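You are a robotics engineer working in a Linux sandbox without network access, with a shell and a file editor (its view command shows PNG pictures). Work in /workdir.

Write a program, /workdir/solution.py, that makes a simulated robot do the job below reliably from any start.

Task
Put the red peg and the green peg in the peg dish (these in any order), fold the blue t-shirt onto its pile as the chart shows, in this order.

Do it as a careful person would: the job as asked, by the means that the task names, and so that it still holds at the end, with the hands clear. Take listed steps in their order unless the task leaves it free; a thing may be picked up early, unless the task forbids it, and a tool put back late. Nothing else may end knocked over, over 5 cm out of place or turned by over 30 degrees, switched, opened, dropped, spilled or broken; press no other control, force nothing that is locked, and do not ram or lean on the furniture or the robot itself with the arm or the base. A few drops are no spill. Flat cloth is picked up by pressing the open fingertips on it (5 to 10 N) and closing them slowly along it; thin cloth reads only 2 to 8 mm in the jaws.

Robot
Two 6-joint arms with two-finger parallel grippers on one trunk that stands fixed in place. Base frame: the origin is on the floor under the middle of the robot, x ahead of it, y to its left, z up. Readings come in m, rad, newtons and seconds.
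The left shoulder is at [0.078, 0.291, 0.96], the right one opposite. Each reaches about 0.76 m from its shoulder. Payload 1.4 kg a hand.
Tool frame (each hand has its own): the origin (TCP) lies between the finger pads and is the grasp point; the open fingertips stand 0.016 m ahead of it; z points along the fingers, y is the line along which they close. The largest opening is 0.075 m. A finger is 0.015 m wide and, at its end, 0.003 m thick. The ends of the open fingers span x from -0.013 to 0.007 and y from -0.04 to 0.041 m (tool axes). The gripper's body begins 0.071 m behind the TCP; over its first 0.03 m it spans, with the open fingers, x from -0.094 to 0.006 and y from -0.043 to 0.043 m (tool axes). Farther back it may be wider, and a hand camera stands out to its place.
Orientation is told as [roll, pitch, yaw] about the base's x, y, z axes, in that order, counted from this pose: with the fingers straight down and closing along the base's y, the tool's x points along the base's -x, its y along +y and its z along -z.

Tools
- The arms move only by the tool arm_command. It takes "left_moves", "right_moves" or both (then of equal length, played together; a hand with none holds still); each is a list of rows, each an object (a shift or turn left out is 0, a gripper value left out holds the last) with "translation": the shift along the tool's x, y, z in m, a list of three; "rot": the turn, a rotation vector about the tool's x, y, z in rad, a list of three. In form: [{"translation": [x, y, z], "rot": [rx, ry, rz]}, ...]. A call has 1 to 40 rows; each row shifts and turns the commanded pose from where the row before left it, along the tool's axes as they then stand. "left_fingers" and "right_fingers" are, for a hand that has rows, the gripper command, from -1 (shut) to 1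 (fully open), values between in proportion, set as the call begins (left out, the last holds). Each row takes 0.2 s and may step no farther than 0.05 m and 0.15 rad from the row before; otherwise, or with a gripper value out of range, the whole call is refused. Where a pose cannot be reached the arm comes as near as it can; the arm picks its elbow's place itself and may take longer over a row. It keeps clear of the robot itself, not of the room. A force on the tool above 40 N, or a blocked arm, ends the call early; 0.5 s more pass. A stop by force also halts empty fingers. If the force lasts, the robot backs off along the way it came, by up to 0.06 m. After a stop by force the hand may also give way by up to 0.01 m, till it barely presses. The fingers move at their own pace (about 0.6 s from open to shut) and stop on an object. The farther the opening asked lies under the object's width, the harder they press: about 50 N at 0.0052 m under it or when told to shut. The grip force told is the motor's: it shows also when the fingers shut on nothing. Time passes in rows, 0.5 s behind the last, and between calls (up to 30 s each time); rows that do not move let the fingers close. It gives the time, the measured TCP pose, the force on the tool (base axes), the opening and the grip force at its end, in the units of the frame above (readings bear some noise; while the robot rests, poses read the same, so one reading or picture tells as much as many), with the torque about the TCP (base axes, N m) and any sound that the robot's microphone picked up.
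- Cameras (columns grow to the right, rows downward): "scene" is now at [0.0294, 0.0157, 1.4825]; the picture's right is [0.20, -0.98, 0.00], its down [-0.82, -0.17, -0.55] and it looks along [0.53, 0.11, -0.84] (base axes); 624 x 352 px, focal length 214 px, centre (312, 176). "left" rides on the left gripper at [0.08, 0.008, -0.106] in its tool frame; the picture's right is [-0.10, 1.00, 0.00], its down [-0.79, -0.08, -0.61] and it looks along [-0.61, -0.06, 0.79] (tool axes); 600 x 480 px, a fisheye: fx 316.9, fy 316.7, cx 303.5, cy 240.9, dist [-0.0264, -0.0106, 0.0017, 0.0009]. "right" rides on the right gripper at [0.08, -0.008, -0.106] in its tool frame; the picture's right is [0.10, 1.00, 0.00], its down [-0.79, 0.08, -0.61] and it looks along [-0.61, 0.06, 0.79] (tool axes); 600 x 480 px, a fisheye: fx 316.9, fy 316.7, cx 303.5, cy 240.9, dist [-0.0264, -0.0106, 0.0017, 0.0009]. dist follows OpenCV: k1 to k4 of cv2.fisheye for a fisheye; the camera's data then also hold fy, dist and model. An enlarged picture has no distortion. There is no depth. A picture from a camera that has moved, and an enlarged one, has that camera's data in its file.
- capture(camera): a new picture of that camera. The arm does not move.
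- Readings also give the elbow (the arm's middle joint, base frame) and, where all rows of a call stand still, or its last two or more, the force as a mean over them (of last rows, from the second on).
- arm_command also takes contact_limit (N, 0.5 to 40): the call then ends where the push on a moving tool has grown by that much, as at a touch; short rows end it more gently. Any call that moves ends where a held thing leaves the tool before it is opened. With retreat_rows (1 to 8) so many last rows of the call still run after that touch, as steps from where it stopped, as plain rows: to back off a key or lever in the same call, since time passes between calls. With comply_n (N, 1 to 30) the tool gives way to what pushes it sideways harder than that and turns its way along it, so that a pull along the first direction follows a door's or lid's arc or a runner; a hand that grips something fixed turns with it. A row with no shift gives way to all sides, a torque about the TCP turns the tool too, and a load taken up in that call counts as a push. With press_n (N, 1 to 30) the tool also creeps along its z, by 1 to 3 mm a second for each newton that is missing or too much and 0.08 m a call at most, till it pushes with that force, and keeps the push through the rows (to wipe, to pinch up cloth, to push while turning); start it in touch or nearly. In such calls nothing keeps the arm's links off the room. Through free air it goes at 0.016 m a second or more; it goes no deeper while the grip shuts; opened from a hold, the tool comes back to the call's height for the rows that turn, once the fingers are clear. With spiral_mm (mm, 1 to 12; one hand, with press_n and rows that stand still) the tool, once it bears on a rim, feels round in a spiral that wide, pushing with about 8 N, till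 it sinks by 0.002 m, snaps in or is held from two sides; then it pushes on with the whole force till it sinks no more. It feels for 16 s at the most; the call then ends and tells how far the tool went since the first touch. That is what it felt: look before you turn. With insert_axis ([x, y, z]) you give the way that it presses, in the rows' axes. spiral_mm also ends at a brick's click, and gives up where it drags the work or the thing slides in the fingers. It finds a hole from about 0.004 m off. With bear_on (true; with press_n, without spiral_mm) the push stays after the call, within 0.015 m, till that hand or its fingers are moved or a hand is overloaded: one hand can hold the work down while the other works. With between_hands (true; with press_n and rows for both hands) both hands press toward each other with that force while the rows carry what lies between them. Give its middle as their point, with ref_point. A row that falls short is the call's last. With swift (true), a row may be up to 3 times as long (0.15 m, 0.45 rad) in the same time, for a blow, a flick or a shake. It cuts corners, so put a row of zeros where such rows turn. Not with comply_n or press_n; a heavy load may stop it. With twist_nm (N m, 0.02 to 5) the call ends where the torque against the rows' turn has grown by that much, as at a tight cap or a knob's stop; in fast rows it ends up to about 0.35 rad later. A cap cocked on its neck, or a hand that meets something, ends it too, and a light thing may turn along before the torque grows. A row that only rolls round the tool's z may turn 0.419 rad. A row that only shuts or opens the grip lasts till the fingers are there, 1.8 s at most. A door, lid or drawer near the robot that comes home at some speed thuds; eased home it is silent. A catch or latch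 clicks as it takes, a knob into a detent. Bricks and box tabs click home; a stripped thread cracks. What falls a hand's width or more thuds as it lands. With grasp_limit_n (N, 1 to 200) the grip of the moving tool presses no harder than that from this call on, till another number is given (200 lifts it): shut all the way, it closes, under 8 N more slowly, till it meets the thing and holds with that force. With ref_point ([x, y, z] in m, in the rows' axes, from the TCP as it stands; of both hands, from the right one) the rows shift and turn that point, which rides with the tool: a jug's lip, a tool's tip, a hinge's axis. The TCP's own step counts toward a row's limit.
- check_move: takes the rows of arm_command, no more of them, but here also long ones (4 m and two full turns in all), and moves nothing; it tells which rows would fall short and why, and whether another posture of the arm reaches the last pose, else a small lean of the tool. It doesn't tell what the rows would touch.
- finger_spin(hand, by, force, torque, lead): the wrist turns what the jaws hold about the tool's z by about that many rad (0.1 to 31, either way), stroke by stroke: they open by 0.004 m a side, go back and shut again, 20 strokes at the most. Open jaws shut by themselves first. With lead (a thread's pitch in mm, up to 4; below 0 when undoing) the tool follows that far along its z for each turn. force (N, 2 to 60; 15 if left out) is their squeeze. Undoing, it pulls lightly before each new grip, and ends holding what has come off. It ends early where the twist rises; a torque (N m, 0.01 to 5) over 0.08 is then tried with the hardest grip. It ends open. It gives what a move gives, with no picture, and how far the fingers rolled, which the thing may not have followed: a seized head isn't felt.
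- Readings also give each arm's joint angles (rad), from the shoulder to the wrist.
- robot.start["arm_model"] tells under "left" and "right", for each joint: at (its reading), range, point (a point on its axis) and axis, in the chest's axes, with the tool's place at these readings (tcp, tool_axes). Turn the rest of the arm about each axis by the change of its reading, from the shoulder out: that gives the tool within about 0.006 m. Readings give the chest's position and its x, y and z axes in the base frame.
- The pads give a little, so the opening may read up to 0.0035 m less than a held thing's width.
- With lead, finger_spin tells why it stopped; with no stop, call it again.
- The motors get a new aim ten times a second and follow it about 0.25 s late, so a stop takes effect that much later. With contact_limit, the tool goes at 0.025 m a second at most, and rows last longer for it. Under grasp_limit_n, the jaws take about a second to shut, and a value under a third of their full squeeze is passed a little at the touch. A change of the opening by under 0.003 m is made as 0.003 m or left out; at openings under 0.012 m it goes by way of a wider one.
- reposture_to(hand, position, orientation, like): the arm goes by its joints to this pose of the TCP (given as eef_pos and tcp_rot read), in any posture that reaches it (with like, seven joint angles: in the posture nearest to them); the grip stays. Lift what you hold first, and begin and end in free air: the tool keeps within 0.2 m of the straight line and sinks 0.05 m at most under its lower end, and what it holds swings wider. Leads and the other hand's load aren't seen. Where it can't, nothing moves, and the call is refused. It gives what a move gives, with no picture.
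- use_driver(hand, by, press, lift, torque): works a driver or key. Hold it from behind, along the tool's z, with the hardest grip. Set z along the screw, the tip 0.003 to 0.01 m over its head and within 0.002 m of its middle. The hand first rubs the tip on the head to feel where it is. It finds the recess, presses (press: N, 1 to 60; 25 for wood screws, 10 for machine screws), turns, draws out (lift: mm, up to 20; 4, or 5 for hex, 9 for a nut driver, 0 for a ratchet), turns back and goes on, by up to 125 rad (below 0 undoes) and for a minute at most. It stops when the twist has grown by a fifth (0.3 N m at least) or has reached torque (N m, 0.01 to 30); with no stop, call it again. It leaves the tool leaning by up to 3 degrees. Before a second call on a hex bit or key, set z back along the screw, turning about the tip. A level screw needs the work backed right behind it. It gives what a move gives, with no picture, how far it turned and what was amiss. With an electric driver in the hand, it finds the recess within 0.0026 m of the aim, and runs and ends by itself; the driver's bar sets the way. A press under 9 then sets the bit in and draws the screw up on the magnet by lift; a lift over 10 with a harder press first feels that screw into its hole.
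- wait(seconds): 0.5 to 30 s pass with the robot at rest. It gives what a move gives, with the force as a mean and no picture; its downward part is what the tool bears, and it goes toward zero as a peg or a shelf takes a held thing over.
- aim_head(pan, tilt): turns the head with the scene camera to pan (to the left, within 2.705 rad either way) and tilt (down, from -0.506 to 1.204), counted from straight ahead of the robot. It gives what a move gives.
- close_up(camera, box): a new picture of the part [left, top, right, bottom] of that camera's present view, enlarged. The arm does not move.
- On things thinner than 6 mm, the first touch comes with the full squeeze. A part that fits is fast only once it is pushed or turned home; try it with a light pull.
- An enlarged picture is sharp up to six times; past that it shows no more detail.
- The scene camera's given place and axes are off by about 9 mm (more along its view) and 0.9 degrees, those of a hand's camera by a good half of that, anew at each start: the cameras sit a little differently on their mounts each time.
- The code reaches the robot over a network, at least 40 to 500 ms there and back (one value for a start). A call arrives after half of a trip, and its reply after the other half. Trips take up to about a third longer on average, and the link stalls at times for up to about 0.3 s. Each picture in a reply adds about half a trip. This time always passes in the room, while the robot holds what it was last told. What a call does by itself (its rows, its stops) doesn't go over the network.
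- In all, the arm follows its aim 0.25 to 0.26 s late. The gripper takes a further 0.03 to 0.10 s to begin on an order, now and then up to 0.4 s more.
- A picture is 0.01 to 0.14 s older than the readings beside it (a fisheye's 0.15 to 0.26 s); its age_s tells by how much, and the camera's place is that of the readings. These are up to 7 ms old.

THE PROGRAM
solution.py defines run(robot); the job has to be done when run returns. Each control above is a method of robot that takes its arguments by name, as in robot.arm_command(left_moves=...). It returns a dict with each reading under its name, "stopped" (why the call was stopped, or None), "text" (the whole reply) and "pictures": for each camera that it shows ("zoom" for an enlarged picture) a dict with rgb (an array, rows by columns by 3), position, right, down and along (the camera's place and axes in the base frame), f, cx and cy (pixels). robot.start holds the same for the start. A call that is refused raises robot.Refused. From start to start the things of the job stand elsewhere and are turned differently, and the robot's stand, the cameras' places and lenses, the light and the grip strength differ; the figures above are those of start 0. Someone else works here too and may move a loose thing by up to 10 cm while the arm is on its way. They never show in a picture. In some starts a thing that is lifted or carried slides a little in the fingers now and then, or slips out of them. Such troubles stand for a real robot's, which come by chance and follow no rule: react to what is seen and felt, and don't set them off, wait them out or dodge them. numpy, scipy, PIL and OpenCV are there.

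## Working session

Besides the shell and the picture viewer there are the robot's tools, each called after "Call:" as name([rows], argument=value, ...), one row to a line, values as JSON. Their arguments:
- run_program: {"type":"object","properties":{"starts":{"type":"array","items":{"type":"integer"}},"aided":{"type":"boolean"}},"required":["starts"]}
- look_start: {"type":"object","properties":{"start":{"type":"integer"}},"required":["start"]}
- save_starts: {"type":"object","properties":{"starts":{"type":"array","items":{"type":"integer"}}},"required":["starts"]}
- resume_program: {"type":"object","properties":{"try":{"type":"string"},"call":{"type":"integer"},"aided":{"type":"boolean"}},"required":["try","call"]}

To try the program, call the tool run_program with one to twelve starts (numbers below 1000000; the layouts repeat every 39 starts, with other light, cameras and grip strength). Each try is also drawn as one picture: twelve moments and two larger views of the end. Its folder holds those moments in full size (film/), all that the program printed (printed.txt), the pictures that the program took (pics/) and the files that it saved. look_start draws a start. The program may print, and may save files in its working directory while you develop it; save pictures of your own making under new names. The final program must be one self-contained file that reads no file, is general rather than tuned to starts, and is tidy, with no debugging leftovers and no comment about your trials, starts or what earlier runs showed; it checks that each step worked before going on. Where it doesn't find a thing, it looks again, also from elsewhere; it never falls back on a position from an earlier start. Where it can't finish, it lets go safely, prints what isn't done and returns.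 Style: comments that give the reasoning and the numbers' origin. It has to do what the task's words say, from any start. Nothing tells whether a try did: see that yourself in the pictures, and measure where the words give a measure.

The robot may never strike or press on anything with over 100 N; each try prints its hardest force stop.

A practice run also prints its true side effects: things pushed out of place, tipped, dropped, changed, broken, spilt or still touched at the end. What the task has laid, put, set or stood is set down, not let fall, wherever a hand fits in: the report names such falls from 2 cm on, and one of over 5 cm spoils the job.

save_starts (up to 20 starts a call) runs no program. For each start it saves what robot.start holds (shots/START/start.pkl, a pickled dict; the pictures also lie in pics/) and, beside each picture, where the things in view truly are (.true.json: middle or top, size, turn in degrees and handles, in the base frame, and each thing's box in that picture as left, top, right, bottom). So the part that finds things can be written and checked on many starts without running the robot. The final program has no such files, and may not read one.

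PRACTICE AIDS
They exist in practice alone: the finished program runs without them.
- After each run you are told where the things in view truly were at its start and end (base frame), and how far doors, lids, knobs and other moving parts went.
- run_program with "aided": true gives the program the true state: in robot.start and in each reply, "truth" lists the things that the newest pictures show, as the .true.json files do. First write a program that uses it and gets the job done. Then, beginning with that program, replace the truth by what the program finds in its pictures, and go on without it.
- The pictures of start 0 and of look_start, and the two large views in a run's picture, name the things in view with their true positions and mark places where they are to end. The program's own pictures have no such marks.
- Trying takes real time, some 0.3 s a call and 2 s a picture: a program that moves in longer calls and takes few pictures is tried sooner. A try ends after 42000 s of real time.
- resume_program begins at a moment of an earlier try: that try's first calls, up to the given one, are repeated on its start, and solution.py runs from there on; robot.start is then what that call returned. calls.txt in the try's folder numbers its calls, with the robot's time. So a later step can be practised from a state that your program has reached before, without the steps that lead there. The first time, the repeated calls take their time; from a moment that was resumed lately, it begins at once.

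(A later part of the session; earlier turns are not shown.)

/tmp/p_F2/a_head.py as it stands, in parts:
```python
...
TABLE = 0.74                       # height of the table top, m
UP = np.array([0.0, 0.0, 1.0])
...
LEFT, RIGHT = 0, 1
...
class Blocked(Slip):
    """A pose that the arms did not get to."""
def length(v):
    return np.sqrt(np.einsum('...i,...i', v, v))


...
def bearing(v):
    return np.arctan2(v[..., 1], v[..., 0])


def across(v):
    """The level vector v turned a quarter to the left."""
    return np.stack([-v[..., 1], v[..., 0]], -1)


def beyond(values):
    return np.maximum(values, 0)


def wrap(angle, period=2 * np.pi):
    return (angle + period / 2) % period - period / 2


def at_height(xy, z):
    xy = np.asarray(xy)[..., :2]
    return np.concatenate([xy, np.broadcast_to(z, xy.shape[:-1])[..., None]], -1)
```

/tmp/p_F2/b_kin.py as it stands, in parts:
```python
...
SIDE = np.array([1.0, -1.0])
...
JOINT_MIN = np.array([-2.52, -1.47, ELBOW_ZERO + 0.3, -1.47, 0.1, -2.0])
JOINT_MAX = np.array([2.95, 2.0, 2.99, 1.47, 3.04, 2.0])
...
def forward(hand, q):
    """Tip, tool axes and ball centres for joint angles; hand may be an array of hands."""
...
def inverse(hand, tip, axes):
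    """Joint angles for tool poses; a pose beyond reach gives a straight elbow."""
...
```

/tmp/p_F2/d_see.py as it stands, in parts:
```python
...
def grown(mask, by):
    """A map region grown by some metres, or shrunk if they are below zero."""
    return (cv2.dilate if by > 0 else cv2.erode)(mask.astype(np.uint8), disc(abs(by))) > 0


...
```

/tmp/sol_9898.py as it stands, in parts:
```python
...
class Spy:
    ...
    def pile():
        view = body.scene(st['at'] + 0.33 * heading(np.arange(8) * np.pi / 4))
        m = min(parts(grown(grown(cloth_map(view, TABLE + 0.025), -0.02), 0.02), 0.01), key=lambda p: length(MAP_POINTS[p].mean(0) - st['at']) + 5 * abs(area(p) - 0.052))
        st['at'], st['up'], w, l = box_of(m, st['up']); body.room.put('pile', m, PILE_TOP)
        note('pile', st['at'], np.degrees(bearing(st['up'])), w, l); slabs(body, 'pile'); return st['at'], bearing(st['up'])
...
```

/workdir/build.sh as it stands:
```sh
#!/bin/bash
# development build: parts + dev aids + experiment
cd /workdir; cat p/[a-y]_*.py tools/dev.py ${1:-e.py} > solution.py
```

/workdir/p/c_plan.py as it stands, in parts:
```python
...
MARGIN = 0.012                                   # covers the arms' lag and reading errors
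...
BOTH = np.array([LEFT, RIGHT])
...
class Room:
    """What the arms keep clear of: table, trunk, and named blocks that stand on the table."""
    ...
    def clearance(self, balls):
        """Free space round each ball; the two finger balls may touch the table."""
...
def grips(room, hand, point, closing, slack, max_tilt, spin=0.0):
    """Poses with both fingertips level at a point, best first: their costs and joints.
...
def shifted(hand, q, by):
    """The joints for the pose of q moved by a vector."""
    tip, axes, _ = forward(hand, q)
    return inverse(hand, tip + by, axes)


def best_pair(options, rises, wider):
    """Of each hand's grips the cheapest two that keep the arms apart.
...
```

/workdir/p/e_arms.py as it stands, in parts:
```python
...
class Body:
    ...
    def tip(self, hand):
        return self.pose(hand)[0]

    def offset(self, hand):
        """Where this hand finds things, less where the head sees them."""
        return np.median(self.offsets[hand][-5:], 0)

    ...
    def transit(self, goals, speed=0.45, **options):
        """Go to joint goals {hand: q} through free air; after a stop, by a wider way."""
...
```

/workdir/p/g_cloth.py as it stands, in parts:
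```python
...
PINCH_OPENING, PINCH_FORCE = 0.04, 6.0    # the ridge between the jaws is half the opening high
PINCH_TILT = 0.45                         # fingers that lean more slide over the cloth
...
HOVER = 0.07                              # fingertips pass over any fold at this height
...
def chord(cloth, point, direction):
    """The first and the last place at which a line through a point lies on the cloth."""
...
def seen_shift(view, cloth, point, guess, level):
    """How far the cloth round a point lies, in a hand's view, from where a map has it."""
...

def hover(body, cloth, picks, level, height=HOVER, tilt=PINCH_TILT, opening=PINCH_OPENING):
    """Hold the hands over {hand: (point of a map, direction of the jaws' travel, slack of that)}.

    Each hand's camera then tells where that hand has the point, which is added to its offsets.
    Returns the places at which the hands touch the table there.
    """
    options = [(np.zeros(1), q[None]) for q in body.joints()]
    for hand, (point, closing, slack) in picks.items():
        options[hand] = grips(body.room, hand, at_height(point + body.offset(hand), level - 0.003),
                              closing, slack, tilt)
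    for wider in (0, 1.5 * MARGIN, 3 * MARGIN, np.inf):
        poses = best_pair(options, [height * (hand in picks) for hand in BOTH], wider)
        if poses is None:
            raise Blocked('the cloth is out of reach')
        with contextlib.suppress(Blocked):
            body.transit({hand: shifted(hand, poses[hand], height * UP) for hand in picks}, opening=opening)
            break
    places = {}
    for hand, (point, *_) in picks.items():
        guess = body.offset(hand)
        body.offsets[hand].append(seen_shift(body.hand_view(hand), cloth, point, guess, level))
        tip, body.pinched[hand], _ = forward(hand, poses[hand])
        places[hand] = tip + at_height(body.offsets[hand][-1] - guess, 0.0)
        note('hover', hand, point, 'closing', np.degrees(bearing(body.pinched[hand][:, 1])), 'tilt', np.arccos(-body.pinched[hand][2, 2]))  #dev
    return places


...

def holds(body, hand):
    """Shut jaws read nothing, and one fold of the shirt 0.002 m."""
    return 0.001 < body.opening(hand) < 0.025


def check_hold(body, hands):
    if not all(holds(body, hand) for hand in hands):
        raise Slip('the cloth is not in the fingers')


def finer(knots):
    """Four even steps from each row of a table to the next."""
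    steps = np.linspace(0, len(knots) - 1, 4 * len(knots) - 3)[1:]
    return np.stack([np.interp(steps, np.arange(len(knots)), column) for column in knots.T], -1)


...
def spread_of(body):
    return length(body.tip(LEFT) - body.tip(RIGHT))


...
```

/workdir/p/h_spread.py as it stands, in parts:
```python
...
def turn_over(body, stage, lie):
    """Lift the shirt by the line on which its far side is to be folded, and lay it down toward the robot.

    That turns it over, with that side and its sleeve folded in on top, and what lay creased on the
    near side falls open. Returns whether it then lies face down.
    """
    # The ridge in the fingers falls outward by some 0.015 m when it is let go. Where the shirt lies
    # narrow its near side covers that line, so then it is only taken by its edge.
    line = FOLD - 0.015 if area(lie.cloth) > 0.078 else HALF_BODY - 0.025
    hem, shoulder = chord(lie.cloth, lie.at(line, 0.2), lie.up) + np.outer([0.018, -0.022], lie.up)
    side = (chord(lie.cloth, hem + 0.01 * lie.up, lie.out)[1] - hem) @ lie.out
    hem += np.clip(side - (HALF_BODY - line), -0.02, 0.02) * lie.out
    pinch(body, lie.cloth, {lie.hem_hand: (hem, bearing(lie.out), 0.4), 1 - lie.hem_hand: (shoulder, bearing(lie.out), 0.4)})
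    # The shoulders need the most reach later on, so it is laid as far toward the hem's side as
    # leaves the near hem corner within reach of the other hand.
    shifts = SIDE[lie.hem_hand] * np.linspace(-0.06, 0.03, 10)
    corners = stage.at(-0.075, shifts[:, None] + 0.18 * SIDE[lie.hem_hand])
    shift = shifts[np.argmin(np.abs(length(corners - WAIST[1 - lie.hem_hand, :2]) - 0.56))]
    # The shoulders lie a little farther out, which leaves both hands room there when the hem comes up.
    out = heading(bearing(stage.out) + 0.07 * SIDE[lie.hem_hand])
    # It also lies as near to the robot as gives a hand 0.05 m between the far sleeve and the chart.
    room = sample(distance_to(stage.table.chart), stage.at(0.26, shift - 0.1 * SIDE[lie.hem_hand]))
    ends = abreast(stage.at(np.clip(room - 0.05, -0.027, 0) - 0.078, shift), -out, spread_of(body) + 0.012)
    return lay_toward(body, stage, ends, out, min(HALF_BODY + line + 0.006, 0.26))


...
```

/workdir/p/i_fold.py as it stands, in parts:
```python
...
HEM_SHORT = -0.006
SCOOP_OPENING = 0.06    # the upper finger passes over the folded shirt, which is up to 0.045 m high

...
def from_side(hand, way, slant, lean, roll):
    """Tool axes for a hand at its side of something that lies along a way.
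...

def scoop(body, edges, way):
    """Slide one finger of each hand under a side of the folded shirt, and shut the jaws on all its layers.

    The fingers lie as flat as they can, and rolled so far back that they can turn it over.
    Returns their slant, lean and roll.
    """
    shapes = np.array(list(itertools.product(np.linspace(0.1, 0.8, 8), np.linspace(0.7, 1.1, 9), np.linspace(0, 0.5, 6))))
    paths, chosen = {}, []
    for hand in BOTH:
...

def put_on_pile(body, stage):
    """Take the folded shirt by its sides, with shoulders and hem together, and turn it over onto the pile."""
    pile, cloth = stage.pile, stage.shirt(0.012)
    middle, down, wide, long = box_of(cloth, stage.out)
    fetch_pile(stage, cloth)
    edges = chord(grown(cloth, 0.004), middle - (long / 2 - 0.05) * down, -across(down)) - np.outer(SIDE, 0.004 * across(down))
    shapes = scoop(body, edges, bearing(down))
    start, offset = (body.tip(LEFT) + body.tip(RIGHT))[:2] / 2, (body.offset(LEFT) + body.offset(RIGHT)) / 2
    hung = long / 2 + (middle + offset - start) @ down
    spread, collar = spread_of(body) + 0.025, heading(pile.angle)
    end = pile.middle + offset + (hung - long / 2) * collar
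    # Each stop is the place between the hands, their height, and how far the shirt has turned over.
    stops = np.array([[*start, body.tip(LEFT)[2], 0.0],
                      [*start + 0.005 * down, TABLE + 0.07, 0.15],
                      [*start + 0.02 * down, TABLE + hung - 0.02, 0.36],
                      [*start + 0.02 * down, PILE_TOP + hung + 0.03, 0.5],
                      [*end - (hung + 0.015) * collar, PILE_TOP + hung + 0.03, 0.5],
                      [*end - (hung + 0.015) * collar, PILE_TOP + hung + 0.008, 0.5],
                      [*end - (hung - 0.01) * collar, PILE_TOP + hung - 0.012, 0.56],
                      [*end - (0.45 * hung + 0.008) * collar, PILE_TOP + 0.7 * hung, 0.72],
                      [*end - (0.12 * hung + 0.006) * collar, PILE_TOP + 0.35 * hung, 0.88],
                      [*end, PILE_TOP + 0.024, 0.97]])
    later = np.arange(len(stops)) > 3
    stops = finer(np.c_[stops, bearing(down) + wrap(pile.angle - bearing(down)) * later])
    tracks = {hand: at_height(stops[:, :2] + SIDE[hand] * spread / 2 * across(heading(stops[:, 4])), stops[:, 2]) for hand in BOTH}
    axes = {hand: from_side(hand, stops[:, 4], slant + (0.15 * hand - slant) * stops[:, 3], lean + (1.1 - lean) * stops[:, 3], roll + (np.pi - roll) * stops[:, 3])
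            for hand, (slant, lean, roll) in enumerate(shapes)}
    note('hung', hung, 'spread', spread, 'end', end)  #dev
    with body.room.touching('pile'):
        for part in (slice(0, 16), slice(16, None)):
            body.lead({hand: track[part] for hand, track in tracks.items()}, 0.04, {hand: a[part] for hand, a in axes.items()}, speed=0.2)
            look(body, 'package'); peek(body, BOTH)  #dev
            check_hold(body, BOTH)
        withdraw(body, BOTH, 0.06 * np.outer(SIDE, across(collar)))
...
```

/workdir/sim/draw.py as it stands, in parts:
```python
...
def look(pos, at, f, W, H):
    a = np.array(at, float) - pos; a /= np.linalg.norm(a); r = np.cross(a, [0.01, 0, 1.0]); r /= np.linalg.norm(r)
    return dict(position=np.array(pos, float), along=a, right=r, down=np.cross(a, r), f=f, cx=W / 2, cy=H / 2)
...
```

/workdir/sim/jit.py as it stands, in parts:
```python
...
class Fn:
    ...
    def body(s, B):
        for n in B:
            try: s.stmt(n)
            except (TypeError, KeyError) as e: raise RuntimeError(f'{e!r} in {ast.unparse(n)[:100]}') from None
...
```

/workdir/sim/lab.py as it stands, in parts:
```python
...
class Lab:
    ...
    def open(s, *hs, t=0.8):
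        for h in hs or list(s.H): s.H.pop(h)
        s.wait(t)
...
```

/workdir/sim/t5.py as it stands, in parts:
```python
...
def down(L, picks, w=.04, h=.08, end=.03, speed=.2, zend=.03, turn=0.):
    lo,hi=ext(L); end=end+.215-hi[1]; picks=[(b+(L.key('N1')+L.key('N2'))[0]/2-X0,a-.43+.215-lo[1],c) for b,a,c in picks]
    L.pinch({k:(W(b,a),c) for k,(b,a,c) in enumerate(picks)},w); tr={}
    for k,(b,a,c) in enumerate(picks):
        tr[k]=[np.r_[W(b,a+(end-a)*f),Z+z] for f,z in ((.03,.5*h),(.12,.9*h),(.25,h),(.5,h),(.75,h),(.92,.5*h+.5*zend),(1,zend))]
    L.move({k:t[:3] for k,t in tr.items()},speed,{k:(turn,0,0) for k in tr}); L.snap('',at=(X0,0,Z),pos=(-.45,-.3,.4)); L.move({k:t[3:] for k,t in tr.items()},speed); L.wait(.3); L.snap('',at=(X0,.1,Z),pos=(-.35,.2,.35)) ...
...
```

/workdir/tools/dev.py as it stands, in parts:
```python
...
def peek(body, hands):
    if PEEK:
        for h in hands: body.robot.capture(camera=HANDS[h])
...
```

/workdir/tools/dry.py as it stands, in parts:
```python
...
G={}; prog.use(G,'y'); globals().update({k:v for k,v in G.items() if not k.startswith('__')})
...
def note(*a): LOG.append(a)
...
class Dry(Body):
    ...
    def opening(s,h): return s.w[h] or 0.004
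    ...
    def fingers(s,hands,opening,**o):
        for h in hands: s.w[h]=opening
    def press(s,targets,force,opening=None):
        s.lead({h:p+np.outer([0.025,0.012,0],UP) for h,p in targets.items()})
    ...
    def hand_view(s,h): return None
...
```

```bash
cd /workdir; cat tools/dry.py; cat p/f_push.py; cat > /tmp/ep.py <<'E'
import sys; sys.path.insert(0,'/workdir/tools'); import dry; from dry import *
np.set_printoptions(precision=2,suppress=True,linewidth=200)
fs=G['from_side']
room=Room()
for x in (0.3,0.34,0.38,0.42):
  for y in (0.07,):
    out=[]
    for lean in (0.1,0.2,0.3,0.45,0.6,0.75):
        s=np.linspace(-0.3,1.2,31); ax=fs(0,0.0,s,lean,0.0); q=inverse(0,np.array([x,y,TABLE+0.01]),ax)
        spare=np.minimum(q-JOINT_MIN,JOINT_MAX-q).min(-1); free=room.clearance(forward(0,q)[2]).min(-1)
        ok=(spare>0.02)&(free>0.012); out.append((lean,s[ok].min().round(2) if ok.any() else None))
    print(x,y,out)
E
python /tmp/ep.py
```

```text
# kinematics only: the folding steps on ideal cloth maps
import sys,pickle,types; sys.path.insert(0,'/workdir/tools'); import prog, numpy as np
G={}; prog.use(G,'y'); globals().update({k:v for k,v in G.items() if not k.startswith('__')})
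LOG=[]
def note(*a): LOG.append(a)
for k in ('look','tell','peek','slabs'): G[k]=lambda *a,**k:None
G['note']=note; G['seen_shift']=lambda *a:np.zeros(2)
LAY=pickle.load(open('/workdir/sim/layouts.pkl','rb'))
class Dry(Body):
    def __init__(s):
        s.room=Room(); s.aim=PARK.copy(); s.offsets=([np.zeros(2)],[np.zeros(2)]); s.pinched=[DOWN,DOWN]; s.w=[0.075,0.075]; s.paths=[]; s.reading={'stopped':None}
    def pose(s,h): return forward(h,s.aim[h])[:2]
    def joints(s): return s.aim.copy()
    def opening(s,h): return s.w[h] or 0.004
    def force(s,h): return np.array([0,0,6.0])
    def play(s,path,hands,speed=0,opening=None,**o):
        s.paths.append(np.array(path)); 
        for h in hands: s.aim[h]=path[-1][h]
        return True
    def fingers(s,hands,opening,**o):
        for h in hands: s.w[h]=opening
    def press(s,targets,force,opening=None):
        s.lead({h:p+np.outer([0.025,0.012,0],UP) for h,p in targets.items()})
    def slide(s,paths,*a):
        for h,p in paths.items(): s.aim[h]=p[-1]
        return {h:np.zeros(3) for h in paths}
    def hand_view(s,h): return None
    def scene(s,r=None): return None
def rect(m,a,size): return polygon(placed(CORNERS*size,np.array(m[:2],float),a))
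class DBox(Box):
    def locate(s):
        s.map=s.cover=rect(s.middle,s.angle,s.size); s.body.room.put(s.name,s.map,s.top)
    def drag(s,cost):
        s.middle,s.angle=s.best_pose(cost); note('drag',s.middle,np.degrees(s.angle),float(cost(s.middle,s.angle))); s.locate()
    def push(s,cost,free): s.drag(cost)
def world(n):
    L=LAY[n]; b=Dry(); t=types.SimpleNamespace(); a,d=L['front']; t.depth=MAP_POINTS@heading(a)-d; c=L['chart']
    t.chart=rect(np.array(c[:2])+0.05*heading(c[2]),c[2],np.array([0.12,0.42])); b.room.put('chart',t.chart,TABLE+0.27)
    t.dish=rect(L['dish'],L['dish'][2],DISH_SIZE); G['Box']=DBox
    G['find_pile']=lambda b,t:DBox(b,'pile',None,PILE_SIZE,PILE_TOP,np.array(L['pile'][:2]),wrap(L['pile'][2]+np.pi/2))
    st=Stage(b,t); st.shirt=lambda h=0:st.cloth; st.cloth=np.zeros(MAP_SHAPE,bool); st.clear(); return b,st
def shape(st,hem_hand,skew,pts,shift=0.0):
    out=heading(bearing(st.out)+skew); up=-SIDE[hem_hand]*across(out); o=st.at(shift+0.015,min(0.03,np.sqrt(0.56**2-(st.middle[0]-0.135)**2)-0.48)*SIDE[hem_hand])-0.197*up
    o=o+st.out*np.clip(sample(distance_to(st.table.chart),o+0.245*out+0.3*up)-0.05,-0.027,0)
    return polygon([o+a*out+b*up for a,b in pts])
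HALF=[tuple(p) for p in PATTERN]+[(0,0.40),(-0.052,0.423),(-0.099,0.40),(-0.099,0)]
STRIP=[(0.08,0),(0.08,0.40),(0.052,0.423),(0,0.40),(-0.052,0.423),(-0.099,0.40),(-0.099,0)]
PACK=[(0.085,0.205),(0.085,0.42),(-0.1,0.42),(-0.1,0.205)]
def step(b,f):
    LOG.clear(); b.aim=PARK.copy()
    b.refusal=''
    try: f(); r=''
    except Trouble as e: r=str(e)
    fl=[a[1] for a in LOG if 'fault' in a[0]]
    gp=[a[1] for a in LOG if a[0]=='pair gap']; hv=[(round(a[4]),round(a[6],2)) for a in LOG if a[0]=='hover']
    mg=min((arm_gaps(*np.moveaxis(forward(BOTH,p)[2],1,0)).min() for p in b.paths),default=0); b.last=list(b.paths); b.paths.clear()
    return ' '.join(f'{1000*x:.0f}' if x>0.009 else '.' for x in fl)+' gap '+' '.join(f'{1000*x:.0f}' for x in gp)+f' min {1000*mg:.0f} '+str(hv[-2:])+r
def run(n,hem,skew,which='tfhp'):
    skew=skew*SIDE[hem]
    b,st=world(n); G['hanging']=lambda *a:(0.3,0.3,True); out=[]
    lie=Lie(shape(st,hem,skew,HALF),st)
    if 't' in which: out.append(step(b,lambda:turn_over(b,st,lie)))
    st.cloth=lie.cloth
    if 'f' in which: out.append(step(b,lambda:fold_far_side(b,st)))
    st.cloth=shape(st,hem,skew,STRIP)
    if 'h' in which: out.append(step(b,lambda:fold_hem_up(b,st,lie)))
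    st.cloth=shape(st,hem,skew,PACK)
    def drawn(body,start,goal,*a):
        r=draw(body,start,goal,*a); st.cloth=rect(goal[0],goal[1],np.array([0.215,0.19])); return r
    G['draw']=drawn
    if 'r' in which: out.append(step(b,lambda:turn_round(b,st,lie.up))); out.append(str([np.round(a[-1],2).tolist() for a in LOG if a[0] in('drag hand','package')][:2]))
    if 'p' in which: out.append(step(b,lambda:put_on_pile(b,st))); out.append(str([np.round(np.hstack([x for x in a[1:] if not isinstance(x,str)]),2).tolist() for a in LOG if a[0] in('drag','scoop')]))
    run.last=b
    return f'{n} x {st.middle[0]:.2f} y {st.middle[1]:.2f} a {bearing(st.out):.1f} hem {hem} skew {skew}: '+' | '.join(out)
if __name__=='__main__':
    from multiprocessing import Pool
    jobs=[(int(n),h,s,sys.argv[1]) for n in sys.argv[3:] for h in (0,1) for s in eval(sys.argv[2])]
    for r in Pool(2).starmap(run,jobs): print(r)
# ---------------------------------------------------------------- sliding the pile and the dish
# Both may stand where the shirt has to be spread, and the pile where only one hand reaches it.
# They are slid as far as need be, and back again in the end.
PILE_SIZE, DISH_SIZE = np.array([0.212, 0.176]), np.array([0.13, 0.12])
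PUSH_GAP = 0.035        # the fingers come down this far from a side, which covers the head camera's error
CORNERS = np.array([[1, 1], [-1, 1], [-1, -1], [1, -1], [1, 1]]) / 2
# All pushes that are considered: the way, the side, the slant off its normal (with more, the
# fingers slide along the side), and the turn on the way.
WAYS, SIDES, SLANTS, TURNS = (a.ravel() for a in np.meshgrid(
    np.geomspace(0.008, 0.22, 13), np.arange(4) * np.pi / 2, np.linspace(-0.25, 0.25, 5),
    np.linspace(-3, 3, 5), indexing='ij'))
TURNS = TURNS * WAYS


def placed(points, middle, angle):
    """Points (ahead, to the left) of a thing, for one or many poses of it."""
    ahead = heading(np.asarray(angle))[..., None, :]
    return middle[..., None, :] + points[:, :1] * ahead + points[:, 1:] * across(ahead)


def drawing_path(body, start, goal, top):
    """The best hand, and its joints on the way, for drawing a flat thing from one middle and angle to another."""
    shares, best = np.linspace(0, 1, 7), (np.inf, None)
    turns = shares * wrap(goal[1] - start[1])
    tracks = placed(np.array([[0, 0], [-0.03, 0], [-0.06, 0], [0.04, 0]]),
                    start[0] + np.outer(shares, goal[0] - start[0]), start[1] + turns)
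    for hand, k in itertools.product(BOTH, range(tracks.shape[1])):
        track = at_height(tracks[:, k] + body.offset(hand), top)
        costs, poses = grips(body.room, hand, track[0], start[1] + np.pi / 2, np.pi / 2, 0.5, turns[-1])
        axes = forward(hand, poses)[1]
        path = inverse(hand, track[:, None], np.array([turned(axes, turn) for turn in turns]))
        costs += (0.15 * k + 10 * beyond(np.maximum(JOINT_MIN - path, path - JOINT_MAX)).max((0, 2))
                  + 100 * beyond(MARGIN - body.room.clearance(forward(hand, path)[2])).max((0, 2)))
        if costs.size and costs.min() < best[0]:
            best = (costs.min(), (hand, path[:, np.argmin(costs)]))
    if best[1] is None:
        raise Blocked('a thing that has to be slid is out of reach')
    note('drag hand', best[1][0], 'cost', best[0])  #dev
    return best[1]


def draw(body, start, goal, top, force):
    """Lay the open fingers on a flat thing and draw it over the table. Returns where its middle has got to."""
    hand, path = drawing_path(body, start, goal, top)
    tips = forward(hand, path)[0]
    body.transit({hand: shifted(hand, path[0], 0.06 * UP)}, opening=FULL_OPENING)
    body.press({hand: tips[0]}, force)
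    # The soft arm trails a dragging command by some 0.001 m for each newton, so that reaches farther.
    error, lead = body.tip(hand) - tips[0], at_height(0.001 * force * unit((tips[-1] - tips[0])[:2]), 0.0)
    rows = np.tile(body.joints(), (len(path), 1, 1))
    rows[1:, hand] = [pressing(hand, shifted(hand, q, error + lead), force) for q in path[1:]]
    body.play(rows, [hand], 0.1)
    note('drag short', tips[-1] + error - body.tip(hand))  #dev
    middle = goal[0] + (body.tip(hand) - error - tips[-1])[:2]
    body.lead({hand: [body.tip(hand) + 0.06 * UP]})
    body.park()
    return middle


class Box:
    """The pile or the dish: where it stands, where it was found, and how it is slid."""

    def __init__(self, body, name, colour_map, size, top, middle, angle):
        self.body, self.name, self.colour_map, self.size, self.top = body, name, colour_map, size, top
        self.middle, self.angle = middle, angle
        self.border = along_border(CORNERS * size, 0.012)
        self.shortfall = {}                 # by how much pushes fell short, for each hand and side
        self.beside = np.zeros(MAP_SHAPE, bool)     # map of what has its colour but is no part of it
        self.locate()
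        self.home = (self.middle, self.angle)

    def locate(self):
        """Look for the box round where it should be.

        The head sees the near sides low and the far sides high, so the outline is taken at
        two thirds of the height. A shirt on top makes that up to 0.01 m wider all round.
        """
        view = self.body.scene(self.middle + 0.27 * heading(np.arange(8) * np.pi / 4))
        seen = self.colour_map(view, (TABLE + 2 * self.top) / 3) & ~self.beside
        fits = [fit_shape(grown(seen, -rim), self.border, self.middle, self.angle, 0.12, 0.5) for rim in (0, 0.01)]
        misfit, self.middle, self.angle = min(fits, key=lambda fit: fit[0])
        note(self.name, self.middle, np.degrees(self.angle), 'misfit', misfit)  #dev
        if misfit > 0.016:
            raise Trouble(f'the {self.name} is not in sight')
        corners = placed(CORNERS * self.size, self.middle, self.angle)
        self.map = polygon(corners)
        self.cover = hull(self.map | polygon(view.cast(view.pixels(at_height(corners, self.top)), TABLE)))
        self.body.room.put(self.name, self.map, self.top)

    def from_home(self, middle, angle):
        return length(middle - self.home[0]) + self.size[0] / 2 * np.abs(wrap(angle - self.home[1]))

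    def best_pose(self, cost):
        """Of the poses within 0.35 m and 0.4 rad of the present one, that of the least cost."""
        x, y, turn = (a.ravel() for a in np.meshgrid(*[np.linspace(-0.35, 0.35, 71)] * 2, np.linspace(-0.4, 0.4, 9)))
        middles, angles = self.middle + np.stack([x, y], -1), self.angle + turn
        best = np.argmin(cost(middles, angles))
        return middles[best], angles[best]

    def drag(self, cost):
        """Draw the box to the pose of the least cost. At 13 N the folded shirts hold better on each other than on the table."""
        for _ in range(3):
            middle, angle = self.best_pose(cost)
            note('drag goal', middle, np.degrees(angle), 'cost', cost(self.middle, self.angle), '->', cost(middle, angle))  #dev
            if cost(self.middle, self.angle) < cost(middle, angle) + 0.018:
                return
            with self.body.room.touching(self.name):
                self.middle, self.angle = draw(self.body, (self.middle, self.angle), (middle, angle), self.top, 13.0), angle
            self.locate()

    def _contacts(self):
        """Where each push meets its side, and whether that is possible.

        Friction under a sliding box acts at its corners, so a force whose line passes the middle
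        at d bends its way by d / (half diagonal)^2 for each metre. Two fingertips carry the
        force anywhere between them.
        """
        inward, across_side = heading(self.angle + SIDES), np.abs(np.sin(SIDES)) > 0.5
        deep, wide = self.size[1 * across_side] / 2, self.size[1 * ~across_side] / 2
        wanted = -((deep ** 2 + wide ** 2) * TURNS / WAYS + deep * np.sin(SLANTS)) / np.cos(SLANTS)
        aside = np.clip(wanted, 0.055 - wide, wide - 0.055)
        return aside[:, None] * across(inward) - deep[:, None] * inward, np.abs(wanted - aside) < 0.03

    def _pose(self, k, contact):
        """The best hand, joints and opening with which push k begins, or None.

        The flat side of the fingers faces the box, or their slanting side if they lean well
        back. Where they lean sideways for reach they are brought together, so that the upper
        fingertip stays below the top of the lowest shirt.
        """
        inward = heading(self.angle + SIDES[k])
        lead, lean = (a.ravel() for a in np.meshgrid([-0.05, -0.2, 0.55], np.linspace(-0.7, 0.7, 15)))
        axes = tool_axes(bearing(inward) + np.pi * (lead < 0), lead)
        axes = Rotation.from_rotvec(np.outer(lean, at_height(inward, 0.0))).as_matrix() @ axes
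        opening = np.minimum(FULL_OPENING, 0.01 / (np.abs(np.sin(lean)) + 1e-6))
        heights = TABLE + 0.009 + opening / 2 * np.abs(np.sin(lean))
        tips = np.stack([self.middle + contact - PUSH_GAP * inward, self._track(k, contact)[-1]])
        q = inverse(BOTH[:, None, None], at_height(tips, 0.0)[:, None] + np.outer(heights, UP),
                    np.stack([axes, turned(axes, TURNS[k])]))
        spare = np.minimum(q - JOINT_MIN, JOINT_MAX - q).min((1, 3))
        cost = 2 * lean ** 2 + (lead + 0.2) ** 2 + 2 * np.maximum(0.2 - spare, 0)
        for hand, way in sorted(zip(*np.nonzero(spare > 0.02)), key=cost.__getitem__)[:6]:
            if self.body.room.clearance(forward(hand, q[hand, :, way])[2]).min() > MARGIN / 2:
                return hand, q[hand, 0, way], opening[way]
        return None

    def _track(self, k, contact):
        shares = np.linspace(0, 1, 5)
        ahead = heading(self.angle + SIDES[k] + SLANTS[k] + shares * TURNS[k] / 2)
        return (self.middle + shares[:, None] * WAYS[k] * ahead
                + length(contact) * heading(bearing(contact) + shares * TURNS[k]))

    def _plan(self, cost, room_left):
        """The first of the two pushes that lower the cost most, or None if none is worth making."""
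        contacts, possible = self._contacts()
        _, short, spots = np.unique(np.round(contacts / 0.03), True, True, axis=0)
        possible &= np.array([self._pose(k, contacts[k]) is not None for k in short])[spots.ravel()]
        pushes = np.flatnonzero(possible)
        effort = 0.008 + WAYS[pushes] * (0.02 + 0.2 * SLANTS[pushes] ** 2) + 0.01 * np.abs(TURNS[pushes])

        def after(middle, angle):
            return (middle + WAYS[pushes, None] * heading(angle + (SIDES + SLANTS + TURNS / 2)[pushes]),
                    angle + TURNS[pushes])

        middles, angles = after(self.middle, self.angle)
        once = cost(middles, angles)
        twice = np.min(cost(*after(middles[:, None], angles[:, None])) + effort, -1, initial=np.inf)
        total = effort + np.minimum(once, 0.92 * twice + 0.08 * once) + 3 * np.maximum(-room_left(middles), 0)
        for best in np.argsort(total)[:200]:
            if total[best] > cost(self.middle, self.angle) - 0.006:
                break
            if pose := self._pose(pushes[best], contacts[pushes[best]]):
                return pushes[best], contacts[pushes[best]], *pose
        return None

    def push(self, cost, free):
        """Push the box by its sides to where the cost of its middle and angle is least.

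        free maps the distance to other things and to the table's edge.
        """
        body, spare = self.body, min(sample(free, self.middle), self.size[1] / 2 + 0.01)
        for _ in range(8):
            with body.room.touching(self.name):
                plan = self._plan(cost, lambda middles: sample(free, middles) - spare)
            if not plan:
                return
            k, contact, hand, q, opening = plan
            inward, key, track = heading(self.angle + SIDES[k]), (hand, SIDES[k]), self._track(k, contact)
            goal = track[-1] - length(contact) * heading(bearing(contact) + TURNS[k])
            note('push', self.name, 'side', round(SIDES[k] / np.pi * 2), 'slant', SLANTS[k], 'way', WAYS[k], 'turn', np.degrees(TURNS[k]), 'expect', goal, 'hand', hand, 'opening', opening, 'short', self.shortfall.get(key))  #dev
            above = (self.top - TABLE + 0.03) * UP
            body.transit({hand: shifted(hand, q, above)}, opening=opening)
            tip, axes, _ = forward(hand, q)
            track = tip + at_height(track - track[0] + (PUSH_GAP + self.shortfall.get(key, 0.0)) * inward, 0.0)
            back = track[-1] - at_height(0.025 * inward, 0.0)
            turns = np.array([turned(axes, share * TURNS[k]) for share in (0, 0, 0, 0.25, 0.5, 0.75, 1, 1, 1)])
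            with body.room.touching(self.name):
                body.lead({hand: [tip + 0.025 * UP, tip, *track, back, back + above]}, turns={hand: turns},
                          speed=[0.12, 0.04, 0.06] + [0.1] * 5 + [0.2])
            body.room.put(self.name, self.map | (length(MAP_POINTS - goal) < self.size[0] / 2), self.top)
            body.park()
            self.middle, self.angle = goal, self.angle + TURNS[k]
            self.locate()
            self.shortfall[key] = np.clip(self.shortfall.get(key, 0.0) + (goal - self.middle) @ inward, -0.025, 0.03)


def find_pile(body, table):
    """The pile is the print with an outline of the right size round it; its angle is that of the collar."""
    view = body.scene(MAP_POINTS[grown(table.shirt | table.pile, 0.03)][::50])
    cloth, border = cloth_map(view, PILE_TOP - 0.014), along_border(CORNERS * PILE_SIZE, 0.012)
    fits = [fit_shape(cloth, border, sun, angle, 0.024, 0.4) for sun, angle in find_prints(view, PILE_TOP)]
    if not fits:
        raise Trouble('the pile is not in sight')
    return Box(body, 'pile', cloth_map, PILE_SIZE, PILE_TOP, *min(fits, key=lambda fit: fit[0])[1:])


0.3 0.07 [(0.1, np.float64(0.3)), (0.2, np.float64(0.35)), (0.3, np.float64(0.35)), (0.45, np.float64(0.35)), (0.6, None), (0.75, None)]
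0.34 0.07 [(0.1, np.float64(0.4)), (0.2, np.float64(0.4)), (0.3, np.float64(0.45)), (0.45, np.float64(0.45)), (0.6, np.float64(0.45)), (0.75, None)]
0.38 0.07 [(0.1, np.float64(0.5)), (0.2, np.float64(0.5)), (0.3, np.float64(0.5)), (0.45, np.float64(0.5)), (0.6, np.float64(0.5)), (0.75, np.float64(0.5))]
0.42 0.07 [(0.1, np.float64(0.55)), (0.2, np.float64(0.55)), (0.3, np.float64(0.55)), (0.45, np.float64(0.55)), (0.6, np.float64(0.55)), (0.75, np.float64(0.55))]
```

```bash
cd /workdir; cp -r p /tmp/p_033; PYTHONPATH=/tmp python - <<'E'
from sub import sub
s=open('p/g_cloth.py').read()
a=s.index('def hover('); b=s.index('def holds(')
s=s[:a]+'''def pinch_with(body, cloth, points, choices, level, opening, force):
    """Pinch the cloth at {hand: point of a map} with the best of {hand: (costs, joints)}.

    On the way down each hand's camera tells where that hand has its point, which is added to
    its offsets. Returns the joints chosen.
    """
    options = [choices.get(hand, (np.zeros(1), q[None])) for hand, q in enumerate(body.joints())]
    for wider in (0, 1.5 * MARGIN, 3 * MARGIN, np.inf):
        poses = best_pair(options, [HOVER * (hand in points) for hand in BOTH], wider)
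        if poses is None:
            raise Blocked('the cloth is out of reach')
        with contextlib.suppress(Blocked):
            body.transit({hand: shifted(hand, poses[hand], HOVER * UP) for hand in points}, opening=opening)
            break
    places = {}
    for hand, point in points.items():
        guess = body.offset(hand)
        body.offsets[hand].append(seen_shift(body.hand_view(hand), cloth, point, guess, level))
        tip, body.pinched[hand], _ = forward(hand, poses[hand])
        places[hand] = tip + at_height(body.offsets[hand][-1] - guess, 0.0)
        note('hover', hand, point, 'closing', np.degrees(bearing(body.pinched[hand][:, 1])), 'tilt', np.arccos(-body.pinched[hand][2, 2]))  #dev
    body.press(places, force)
    peek(body, points)  #dev
    body.fingers(points, 0.0)
    peek(body, points); note('reads', body.opening(LEFT), body.opening(RIGHT))  #dev
    check_hold(body, points)
    return poses


def pinch(body, cloth, picks, level=TABLE + 0.003):
    """Pinch the cloth up at {hand: (point of a map, direction of the jaws' travel, slack of that)}.

    Returns the points of the map that the hands have come to.
    """
    choices = {hand: grips(body.room, hand, at_height(point + body.offset(hand), level - 0.003), closing, slack, PINCH_TILT)
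               for hand, (point, closing, slack) in picks.items()}
    pinch_with(body, cloth, {hand: pick[0] for hand, pick in picks.items()}, choices, level, PINCH_OPENING, PINCH_FORCE)
    return {hand: body.tip(hand)[:2] - body.offsets[hand][-1] for hand in picks}


'''+s[b:]
open('p/g_cloth.py','w').write(s)
s=open('p/i_fold.py').read()
a=s.index('def scoop('); b=s.index('def put_on_pile(')
s=s[:a]+'''def pinch_sides(body, cloth, edges, way):
    """Take all layers of the folded shirt at its two sides; returns the slant, lean and roll of each hand.

    The outer finger stands on the table beside the edge and sweeps that up, while the inner
    one holds the layers down.
    """
    shapes = np.array(list(itertools.product(np.linspace(0.2, 0.9, 15), np.linspace(0.2, 0.6, 9), np.linspace(-0.2, 0.4, 4))))
    choices, joints = {}, {}
    for hand in BOTH:
        axes = from_side(hand, way, *shapes.T)
        inner = axes[..., 1] * np.sign(axes[:, 2:, 1])
        outer = at_height(edges[hand] + body.offset(hand), TABLE + 0.001)
        q = joints[hand] = inverse(hand, outer + SIDE_OPENING / 2 * inner, axes)
        spare = np.minimum(q - JOINT_MIN, JOINT_MAX - q).min(-1)
        free = body.room.clearance(forward(hand, q)[2]).min(-1)
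        cost = (shapes - [0.2, 0.3, 0]) ** 2 @ [2, 12, 4] + 4 * beyond(0.06 - spare) + 30 * beyond(2 * MARGIN - free)
        order = [k for k in np.argsort(cost) if spare[k] > 0 and free[k] > MARGIN / 2][:130]
        choices[hand] = cost[order], q[order]
    poses = pinch_with(body, cloth, dict(enumerate(edges)), choices, TABLE + 0.01, SIDE_OPENING, 8.0)
    return [shapes[np.argmin(length(joints[hand] - poses[hand]))] for hand in BOTH]


'''+s[b:]
s=s.replace("SCOOP_OPENING = 0.06    # the upper finger passes over the folded shirt, which is up to 0.045 m high","SIDE_OPENING = 0.05")
s=s.replace("edges = chord(grown(cloth, 0.004), middle - (long / 2 - 0.05) * down, -across(down)) - np.outer(SIDE, 0.004 * across(down))\n    shapes = scoop(body, edges, bearing(down))",
"edges = chord(cloth, middle - (long / 2 - 0.042) * down, -across(down)) + np.outer(SIDE, 0.002 * across(down))\n    shapes = pinch_sides(body, cloth, edges, bearing(down))\n    note('shapes', shapes); look(body, 'pinched')  #dev")
s=s.replace("spread_of(body) + 0.025","spread_of(body) + 0.012")
s=s.replace("stops = finer(np.c_[stops, bearing(down) + wrap(pile.angle - bearing(down)) * later])","stops = finer(np.c_[stops, bearing(down) + wrap(pile.angle - bearing(down)) * later, np.minimum(0.75 * np.arange(len(stops)), 1)])")
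s=s.replace("lean + (1.1 - lean) * stops[:, 3]","lean + (1.1 - lean) * stops[:, 5]")
open('p/i_fold.py','w').write(s)
E
grep -n "hover(\|pinch(" p/*.py; sed -i "s/'drag','scoop'/'drag','shapes'/" tools/dry.py; python tools/dry.py rp "(0.07,)" 25 3 4 14 | cut -c1-330; python /tmp/fl3.py 25
```

```text
p/g_cloth.py:74:def pinch(body, cloth, picks, level=TABLE + 0.003):
p/h_spread.py:156:    pinch(body, cloth, {hand: pick_at(cloth, tip)})
p/h_spread.py:172:    pinch(body, cloth, {other: pick_at(cloth, from_tip(stage, cloth, [other], SIDE[other] * stage.along)[0])})
p/h_spread.py:204:    pinch(body, cloth, {other: pick_at(cloth, tip)})
p/h_spread.py:222:    pinch(body, cloth, {other: (within(cloth, tip + 0.022 * way, 0.0), bearing(inward), np.pi / 2)})
p/h_spread.py:269:    pinch(body, cloth, {hand: pick_at(cloth, from_tip(stage, cloth, [hand], stage.out + SIDE[hand] * stage.along)[0])
p/h_spread.py:285:    pinch(body, lie.cloth, {lie.hem_hand: (hem, bearing(lie.out), 0.4), 1 - lie.hem_hand: (shoulder, bearing(lie.out), 0.4)})
p/i_fold.py:37:    points = pinch(body, lie.cloth, {lie.hem_hand: (corner, bearing(lie.out), 0.4), sleeve_hand: sleeve})
p/i_fold.py:66:    points = pinch(body, cloth, {hand: (corner, bearing(up) - 0.6 * side, 0.4) for hand, corner, side in zip(hands, corners, sides)},
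25 x 0.38 y -0.01 a -0.0 hem 0 skew 0.07: . . . . gap  min 350 [] | [[0.45, 0.02], 0.06] | . . . . . . gap 28 min 29 [(-54, np.float64(0.4)), (-120, np.float64(0.4))] | [[0.39, -0.3, 1.27, 0.01], [[0.4, 0.4, 0.2], [0.55, 0.4, 0.0]]]
25 x 0.38 y -0.01 a -0.0 hem 1 skew -0.07: . . . . gap  min 328 [] | [[0.45, 0.02], 0.03] | . . . . . . gap 28 min 29 [(-54, np.float64(0.4)), (-120, np.float64(0.4))] | [[0.39, -0.3, 1.27, 0.01], [[0.4, 0.4, 0.2], [0.55, 0.4, 0.0]]]
3 x 0.38 y 0.06 a -0.0 hem 0 skew 0.07: . . . . gap  min 292 [] | [[0.45, 0.09], 0.09] | . . . . . . gap 29 min 32 [(-45, np.float64(0.35)), (-114, np.float64(0.35))] | [[0.4, -0.29, 2.73, 0.01], [[0.6, 0.35, 0.2], [0.4, 0.35, 0.0]]]
3 x 0.38 y 0.06 a -0.0 hem 1 skew -0.07: . . . . gap  min 379 [] | [[0.45, 0.09], 0.05] | . . . . . . gap 29 min 32 [(-45, np.float64(0.35)), (-114, np.float64(0.35))] | [[0.4, -0.29, 2.73, 0.01], [[0.6, 0.35, 0.2], [0.4, 0.35, 0.0]]]
4 x 0.39 y 0.00 a -0.0 hem 0 skew 0.07: . . . . gap  min 347 [] | [[0.45, 0.03], 0.07] | . . . . . . gap 24 min 24 [(-51, np.float64(0.3)), (-120, np.float64(0.4))] | [[0.39, -0.29, 0.46, 0.01], [[0.5, 0.3, 0.2], [0.5, 0.4, 0.0]]]
4 x 0.39 y 0.00 a -0.0 hem 1 skew -0.07: . . . . gap  min 353 [] | [[0.45, 0.03], 0.04] | . . . . . . gap 24 min 24 [(-51, np.float64(0.3)), (-120, np.float64(0.4))] | [[0.39, -0.29, 0.46, 0.01], [[0.5, 0.3, 0.2], [0.5, 0.4, 0.0]]]
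14 x 0.38 y 0.00 a -0.0 hem 0 skew 0.07: . . . . gap  min 347 [] | [[0.45, 0.03], 0.07] | . . . . . . gap 24 min 24 [(-51, np.float64(0.3)), (-120, np.float64(0.4))] | [[0.39, -0.28, -0.54, 0.0], [[0.5, 0.3, 0.2], [0.5, 0.4, 0.0]]]
14 x 0.38 y 0.00 a -0.0 hem 1 skew -0.07: . . . . gap  min 346 [] | [[0.45, 0.03], 0.04] | . . . . . . gap 24 min 24 [(-51, np.float64(0.3)), (-120, np.float64(0.4))] | [[0.39, -0.28, -0.54, 0.0], [[0.5, 0.3, 0.2], [0.5, 0.4, 0.0]]]
25 x 0.38 y -0.01 a -0.0 hem 1 skew -0.07: . . . . gap  min 328 [] | [[0.45, 0.02], 0.03] | . . . . . . gap 28 min 29 [(-54, np.float64(0.4)), (-120, np.float64(0.4))] | [[0.39, -0.3, 1.27, 0.01], [[0.4, 0.4, 0.2], [0.55, 0.4, 0.0]]]
hand 0
[[ 0.43  0.35  2.42 -0.14  1.13 -1.78  0.01 -0.01 -0.    0.12  0.4   0.1   0.78]
 [ 0.34  0.28  2.5  -0.3   0.92 -1.57  0.04  0.01 -0.01  0.31  0.4   0.1   0.81]
 [ 0.27  0.21  2.44 -0.22  0.79 -1.3   0.01  0.   -0.    0.08  0.41  0.1   0.85]
 [ 0.22  0.17  2.32 -0.07  0.68 -1.04  0.01  0.02  0.01  0.11  0.41  0.1   0.88]
 [ 0.19  0.1   2.19  0.14  0.63 -0.86 -0.01 -0.01 -0.    0.07  0.41  0.1   0.93]
 [ 0.19  0.03  2.08  0.27  0.66 -0.63 -0.07 -0.02  0.    1.13  0.41  0.1   0.97]
 [ 0.71  0.08  2.04  0.08  1.   -0.25  0.02  0.05 -0.    0.42  0.34 -0.06  0.98]
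 [ 1.12  0.35  1.82 -0.17  1.34 -0.    0.03 -0.05  0.01  1.13  0.26 -0.22  0.98]]
hand 1
[[ 0.56  0.39  2.41 -0.26  1.26 -1.75 -0.   -0.01  0.    0.09  0.4  -0.07  0.78]
 [ 0.48  0.32  2.52 -0.48  1.1  -1.51 -0.04  0.01  0.01  0.34  0.4  -0.07  0.81]
 [ 0.42  0.22  2.49 -0.44  0.97 -1.21 -0.01  0.    0.    0.09  0.41 -0.07  0.85]
 [ 0.36  0.16  2.39 -0.3   0.87 -0.92 -0.01  0.02 -0.01  0.12  0.42 -0.07  0.88]
 [ 0.32  0.08  2.25 -0.06  0.8  -0.74 -0.01  0.01  0.    0.1   0.42 -0.07  0.93]
 [ 0.29  0.05  2.07  0.2   0.73 -0.65 -0.04 -0.   -0.06  1.33  0.42 -0.07  0.98]
 [-0.25 -0.11  2.1   1.03  0.52 -1.41 -0.01  0.05  0.02  0.38  0.34 -0.23  0.98]
 [-0.81 -0.14  2.    1.47  0.85 -1.99  0.19  0.37  0.03  4.7   0.27 -0.39  0.97]]
hand 0
[[ 1.14  0.37  1.79 -0.11  1.38  0.    0.   -0.    0.    0.03  0.26 -0.22  0.96]
 [ 1.13  0.39  1.81 -0.14  1.38  0.    0.    0.   -0.    0.16  0.26 -0.22  0.95]
 [ 1.1   0.43  1.8  -0.17  1.34  0.06  0.    0.    0.    0.07  0.28 -0.22  0.94]
 [ 1.06  0.47  1.78 -0.18  1.29  0.13  0.    0.   -0.01  0.16  0.29 -0.22  0.93]
 [ 0.96  0.58  1.69 -0.19  1.18  0.3  -0.    0.   -0.    0.04  0.32 -0.22  0.91]
 [ 0.87  0.71  1.57 -0.17  1.07  0.47 -0.   -0.    0.    0.02  0.36 -0.22  0.9 ]
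 [ 0.81  0.86  1.45 -0.16  0.99  0.64 -0.    0.   -0.    0.04  0.39 -0.22  0.87]
 [ 0.75  1.01  1.3  -0.13  0.92  0.81 -0.   -0.    0.    0.16  0.42 -0.22  0.84]
 [ 0.72  1.11  1.2  -0.11  0.88  0.92 -0.    0.   -0.    0.01  0.43 -0.22  0.82]
 [ 0.7   1.2   1.1  -0.08  0.86  1.01 -0.   -0.01  0.01  0.24  0.44 -0.22  0.81]]
hand 1
[[-0.85 -0.08  2.02  1.47  0.8  -2.    0.2   0.3   0.1   3.88  0.27 -0.39  0.96]
 [-0.85 -0.02  2.02  1.47  0.8  -2.    0.17  0.27  0.14  3.36  0.27 -0.39  0.95]
 [-0.83  0.08  1.98  1.47  0.77 -2.    0.16  0.21  0.09  2.63  0.28 -0.39  0.94]
 [-0.81  0.18  1.94  1.47  0.74 -1.98  0.14  0.16  0.04  2.49  0.29 -0.39  0.93]
 [-0.75  0.39  1.8   1.47  0.66 -1.88  0.12  0.05 -0.06  1.5   0.33 -0.39  0.91]
 [-0.68  0.59  1.61  1.47  0.62 -1.6   0.1  -0.   -0.05  1.01  0.36 -0.39  0.9 ]
 [-0.63  0.8   1.43  1.47  0.61 -1.34  0.07 -0.03 -0.03  0.65  0.39 -0.39  0.87]
 [-0.6   0.99  1.23  1.47  0.6  -1.07  0.06 -0.05 -0.03  0.64  0.42 -0.39  0.84]
 [-0.58  1.09  1.12  1.47  0.6  -0.92  0.05 -0.07 -0.02  0.5   0.43 -0.39  0.82]
 [-0.57  1.19  1.01  1.47  0.59 -0.77  0.05 -0.09 -0.02  0.63  0.44 -0.39  0.81]]
```

```bash
cd /workdir; ./build.sh; python -c "import solution"
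```

```text
Traceback (most recent call last):
  File "<string>", line 1, in <module>
    import solution
  File "/workdir/solution.py", line 1890, in <module>
    _T0 = _time.time(); CAP = 55; import os as _os, re as _re; START = int(_re.findall(r'\d+', _os.getcwd())[-1])
                                                                           ~~~~~~~~~~~~~~~~~~~~~~~~~~~~~~~~~^^^^
IndexError: list index out of range
```

Call:
resume_program(try="032_start64", call=176, aided=true)

```text
start 64: the program ran to its end; ended at 338 s after 37 calls; force stops 0; side effects: gw tee pile was pushed out of place; picture: runs/034_start64/film.png
truly, at the start (base frame, m): peg middle [0.303, 0.389, 0.748], turned -30.0 degrees; peg dish top [0.43, 0.43, 0.744], turned -90.0 degrees; peg middle [0.252, -0.04, 0.748], turned 113.0 degrees; blue t-shirt middle [0.444, 0.131, 0.766], its own corners (two of the hem, then the upper outer ends) [[0.461, 0.121, 0.741], [0.437, 0.184, 0.741], [0.422, 0.223, 0.745], [0.497, 0.047, 0.741]], the middle of its top edge [0.464, 0.244, 0.741], 24% lying open; peg dish middle [0.43, 0.43, 0.755], turned -90.0 degrees; folded blue t-shirt middle [0.479, -0.333, 0.771], turned -83.0 degrees
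truly, at the end (base frame, m): peg middle [0.428, 0.412, 0.752], turned 0.0 degrees; peg dish top [0.43, 0.431, 0.744], turned -90.0 degrees; peg middle [0.421, 0.452, 0.752], turned -179.0 degrees; blue t-shirt middle [0.408, -0.291, 0.801], its own corners (two of the hem, then the upper outer ends) [[0.494, -0.227, 0.802], [0.507, -0.323, 0.788], [0.423, -0.248, 0.807], [0.402, -0.337, 0.793]], the middle of its top edge [0.463, -0.308, 0.814], 23% lying open; folded blue t-shirt middle [0.392, -0.293, 0.771], turned -90.0 degrees; peg dish middle [0.43, 0.431, 0.755], turned -90.0 degrees; folded blue t-shirt middle [0.401, -0.297, 0.75], turned -91.0 degrees
```

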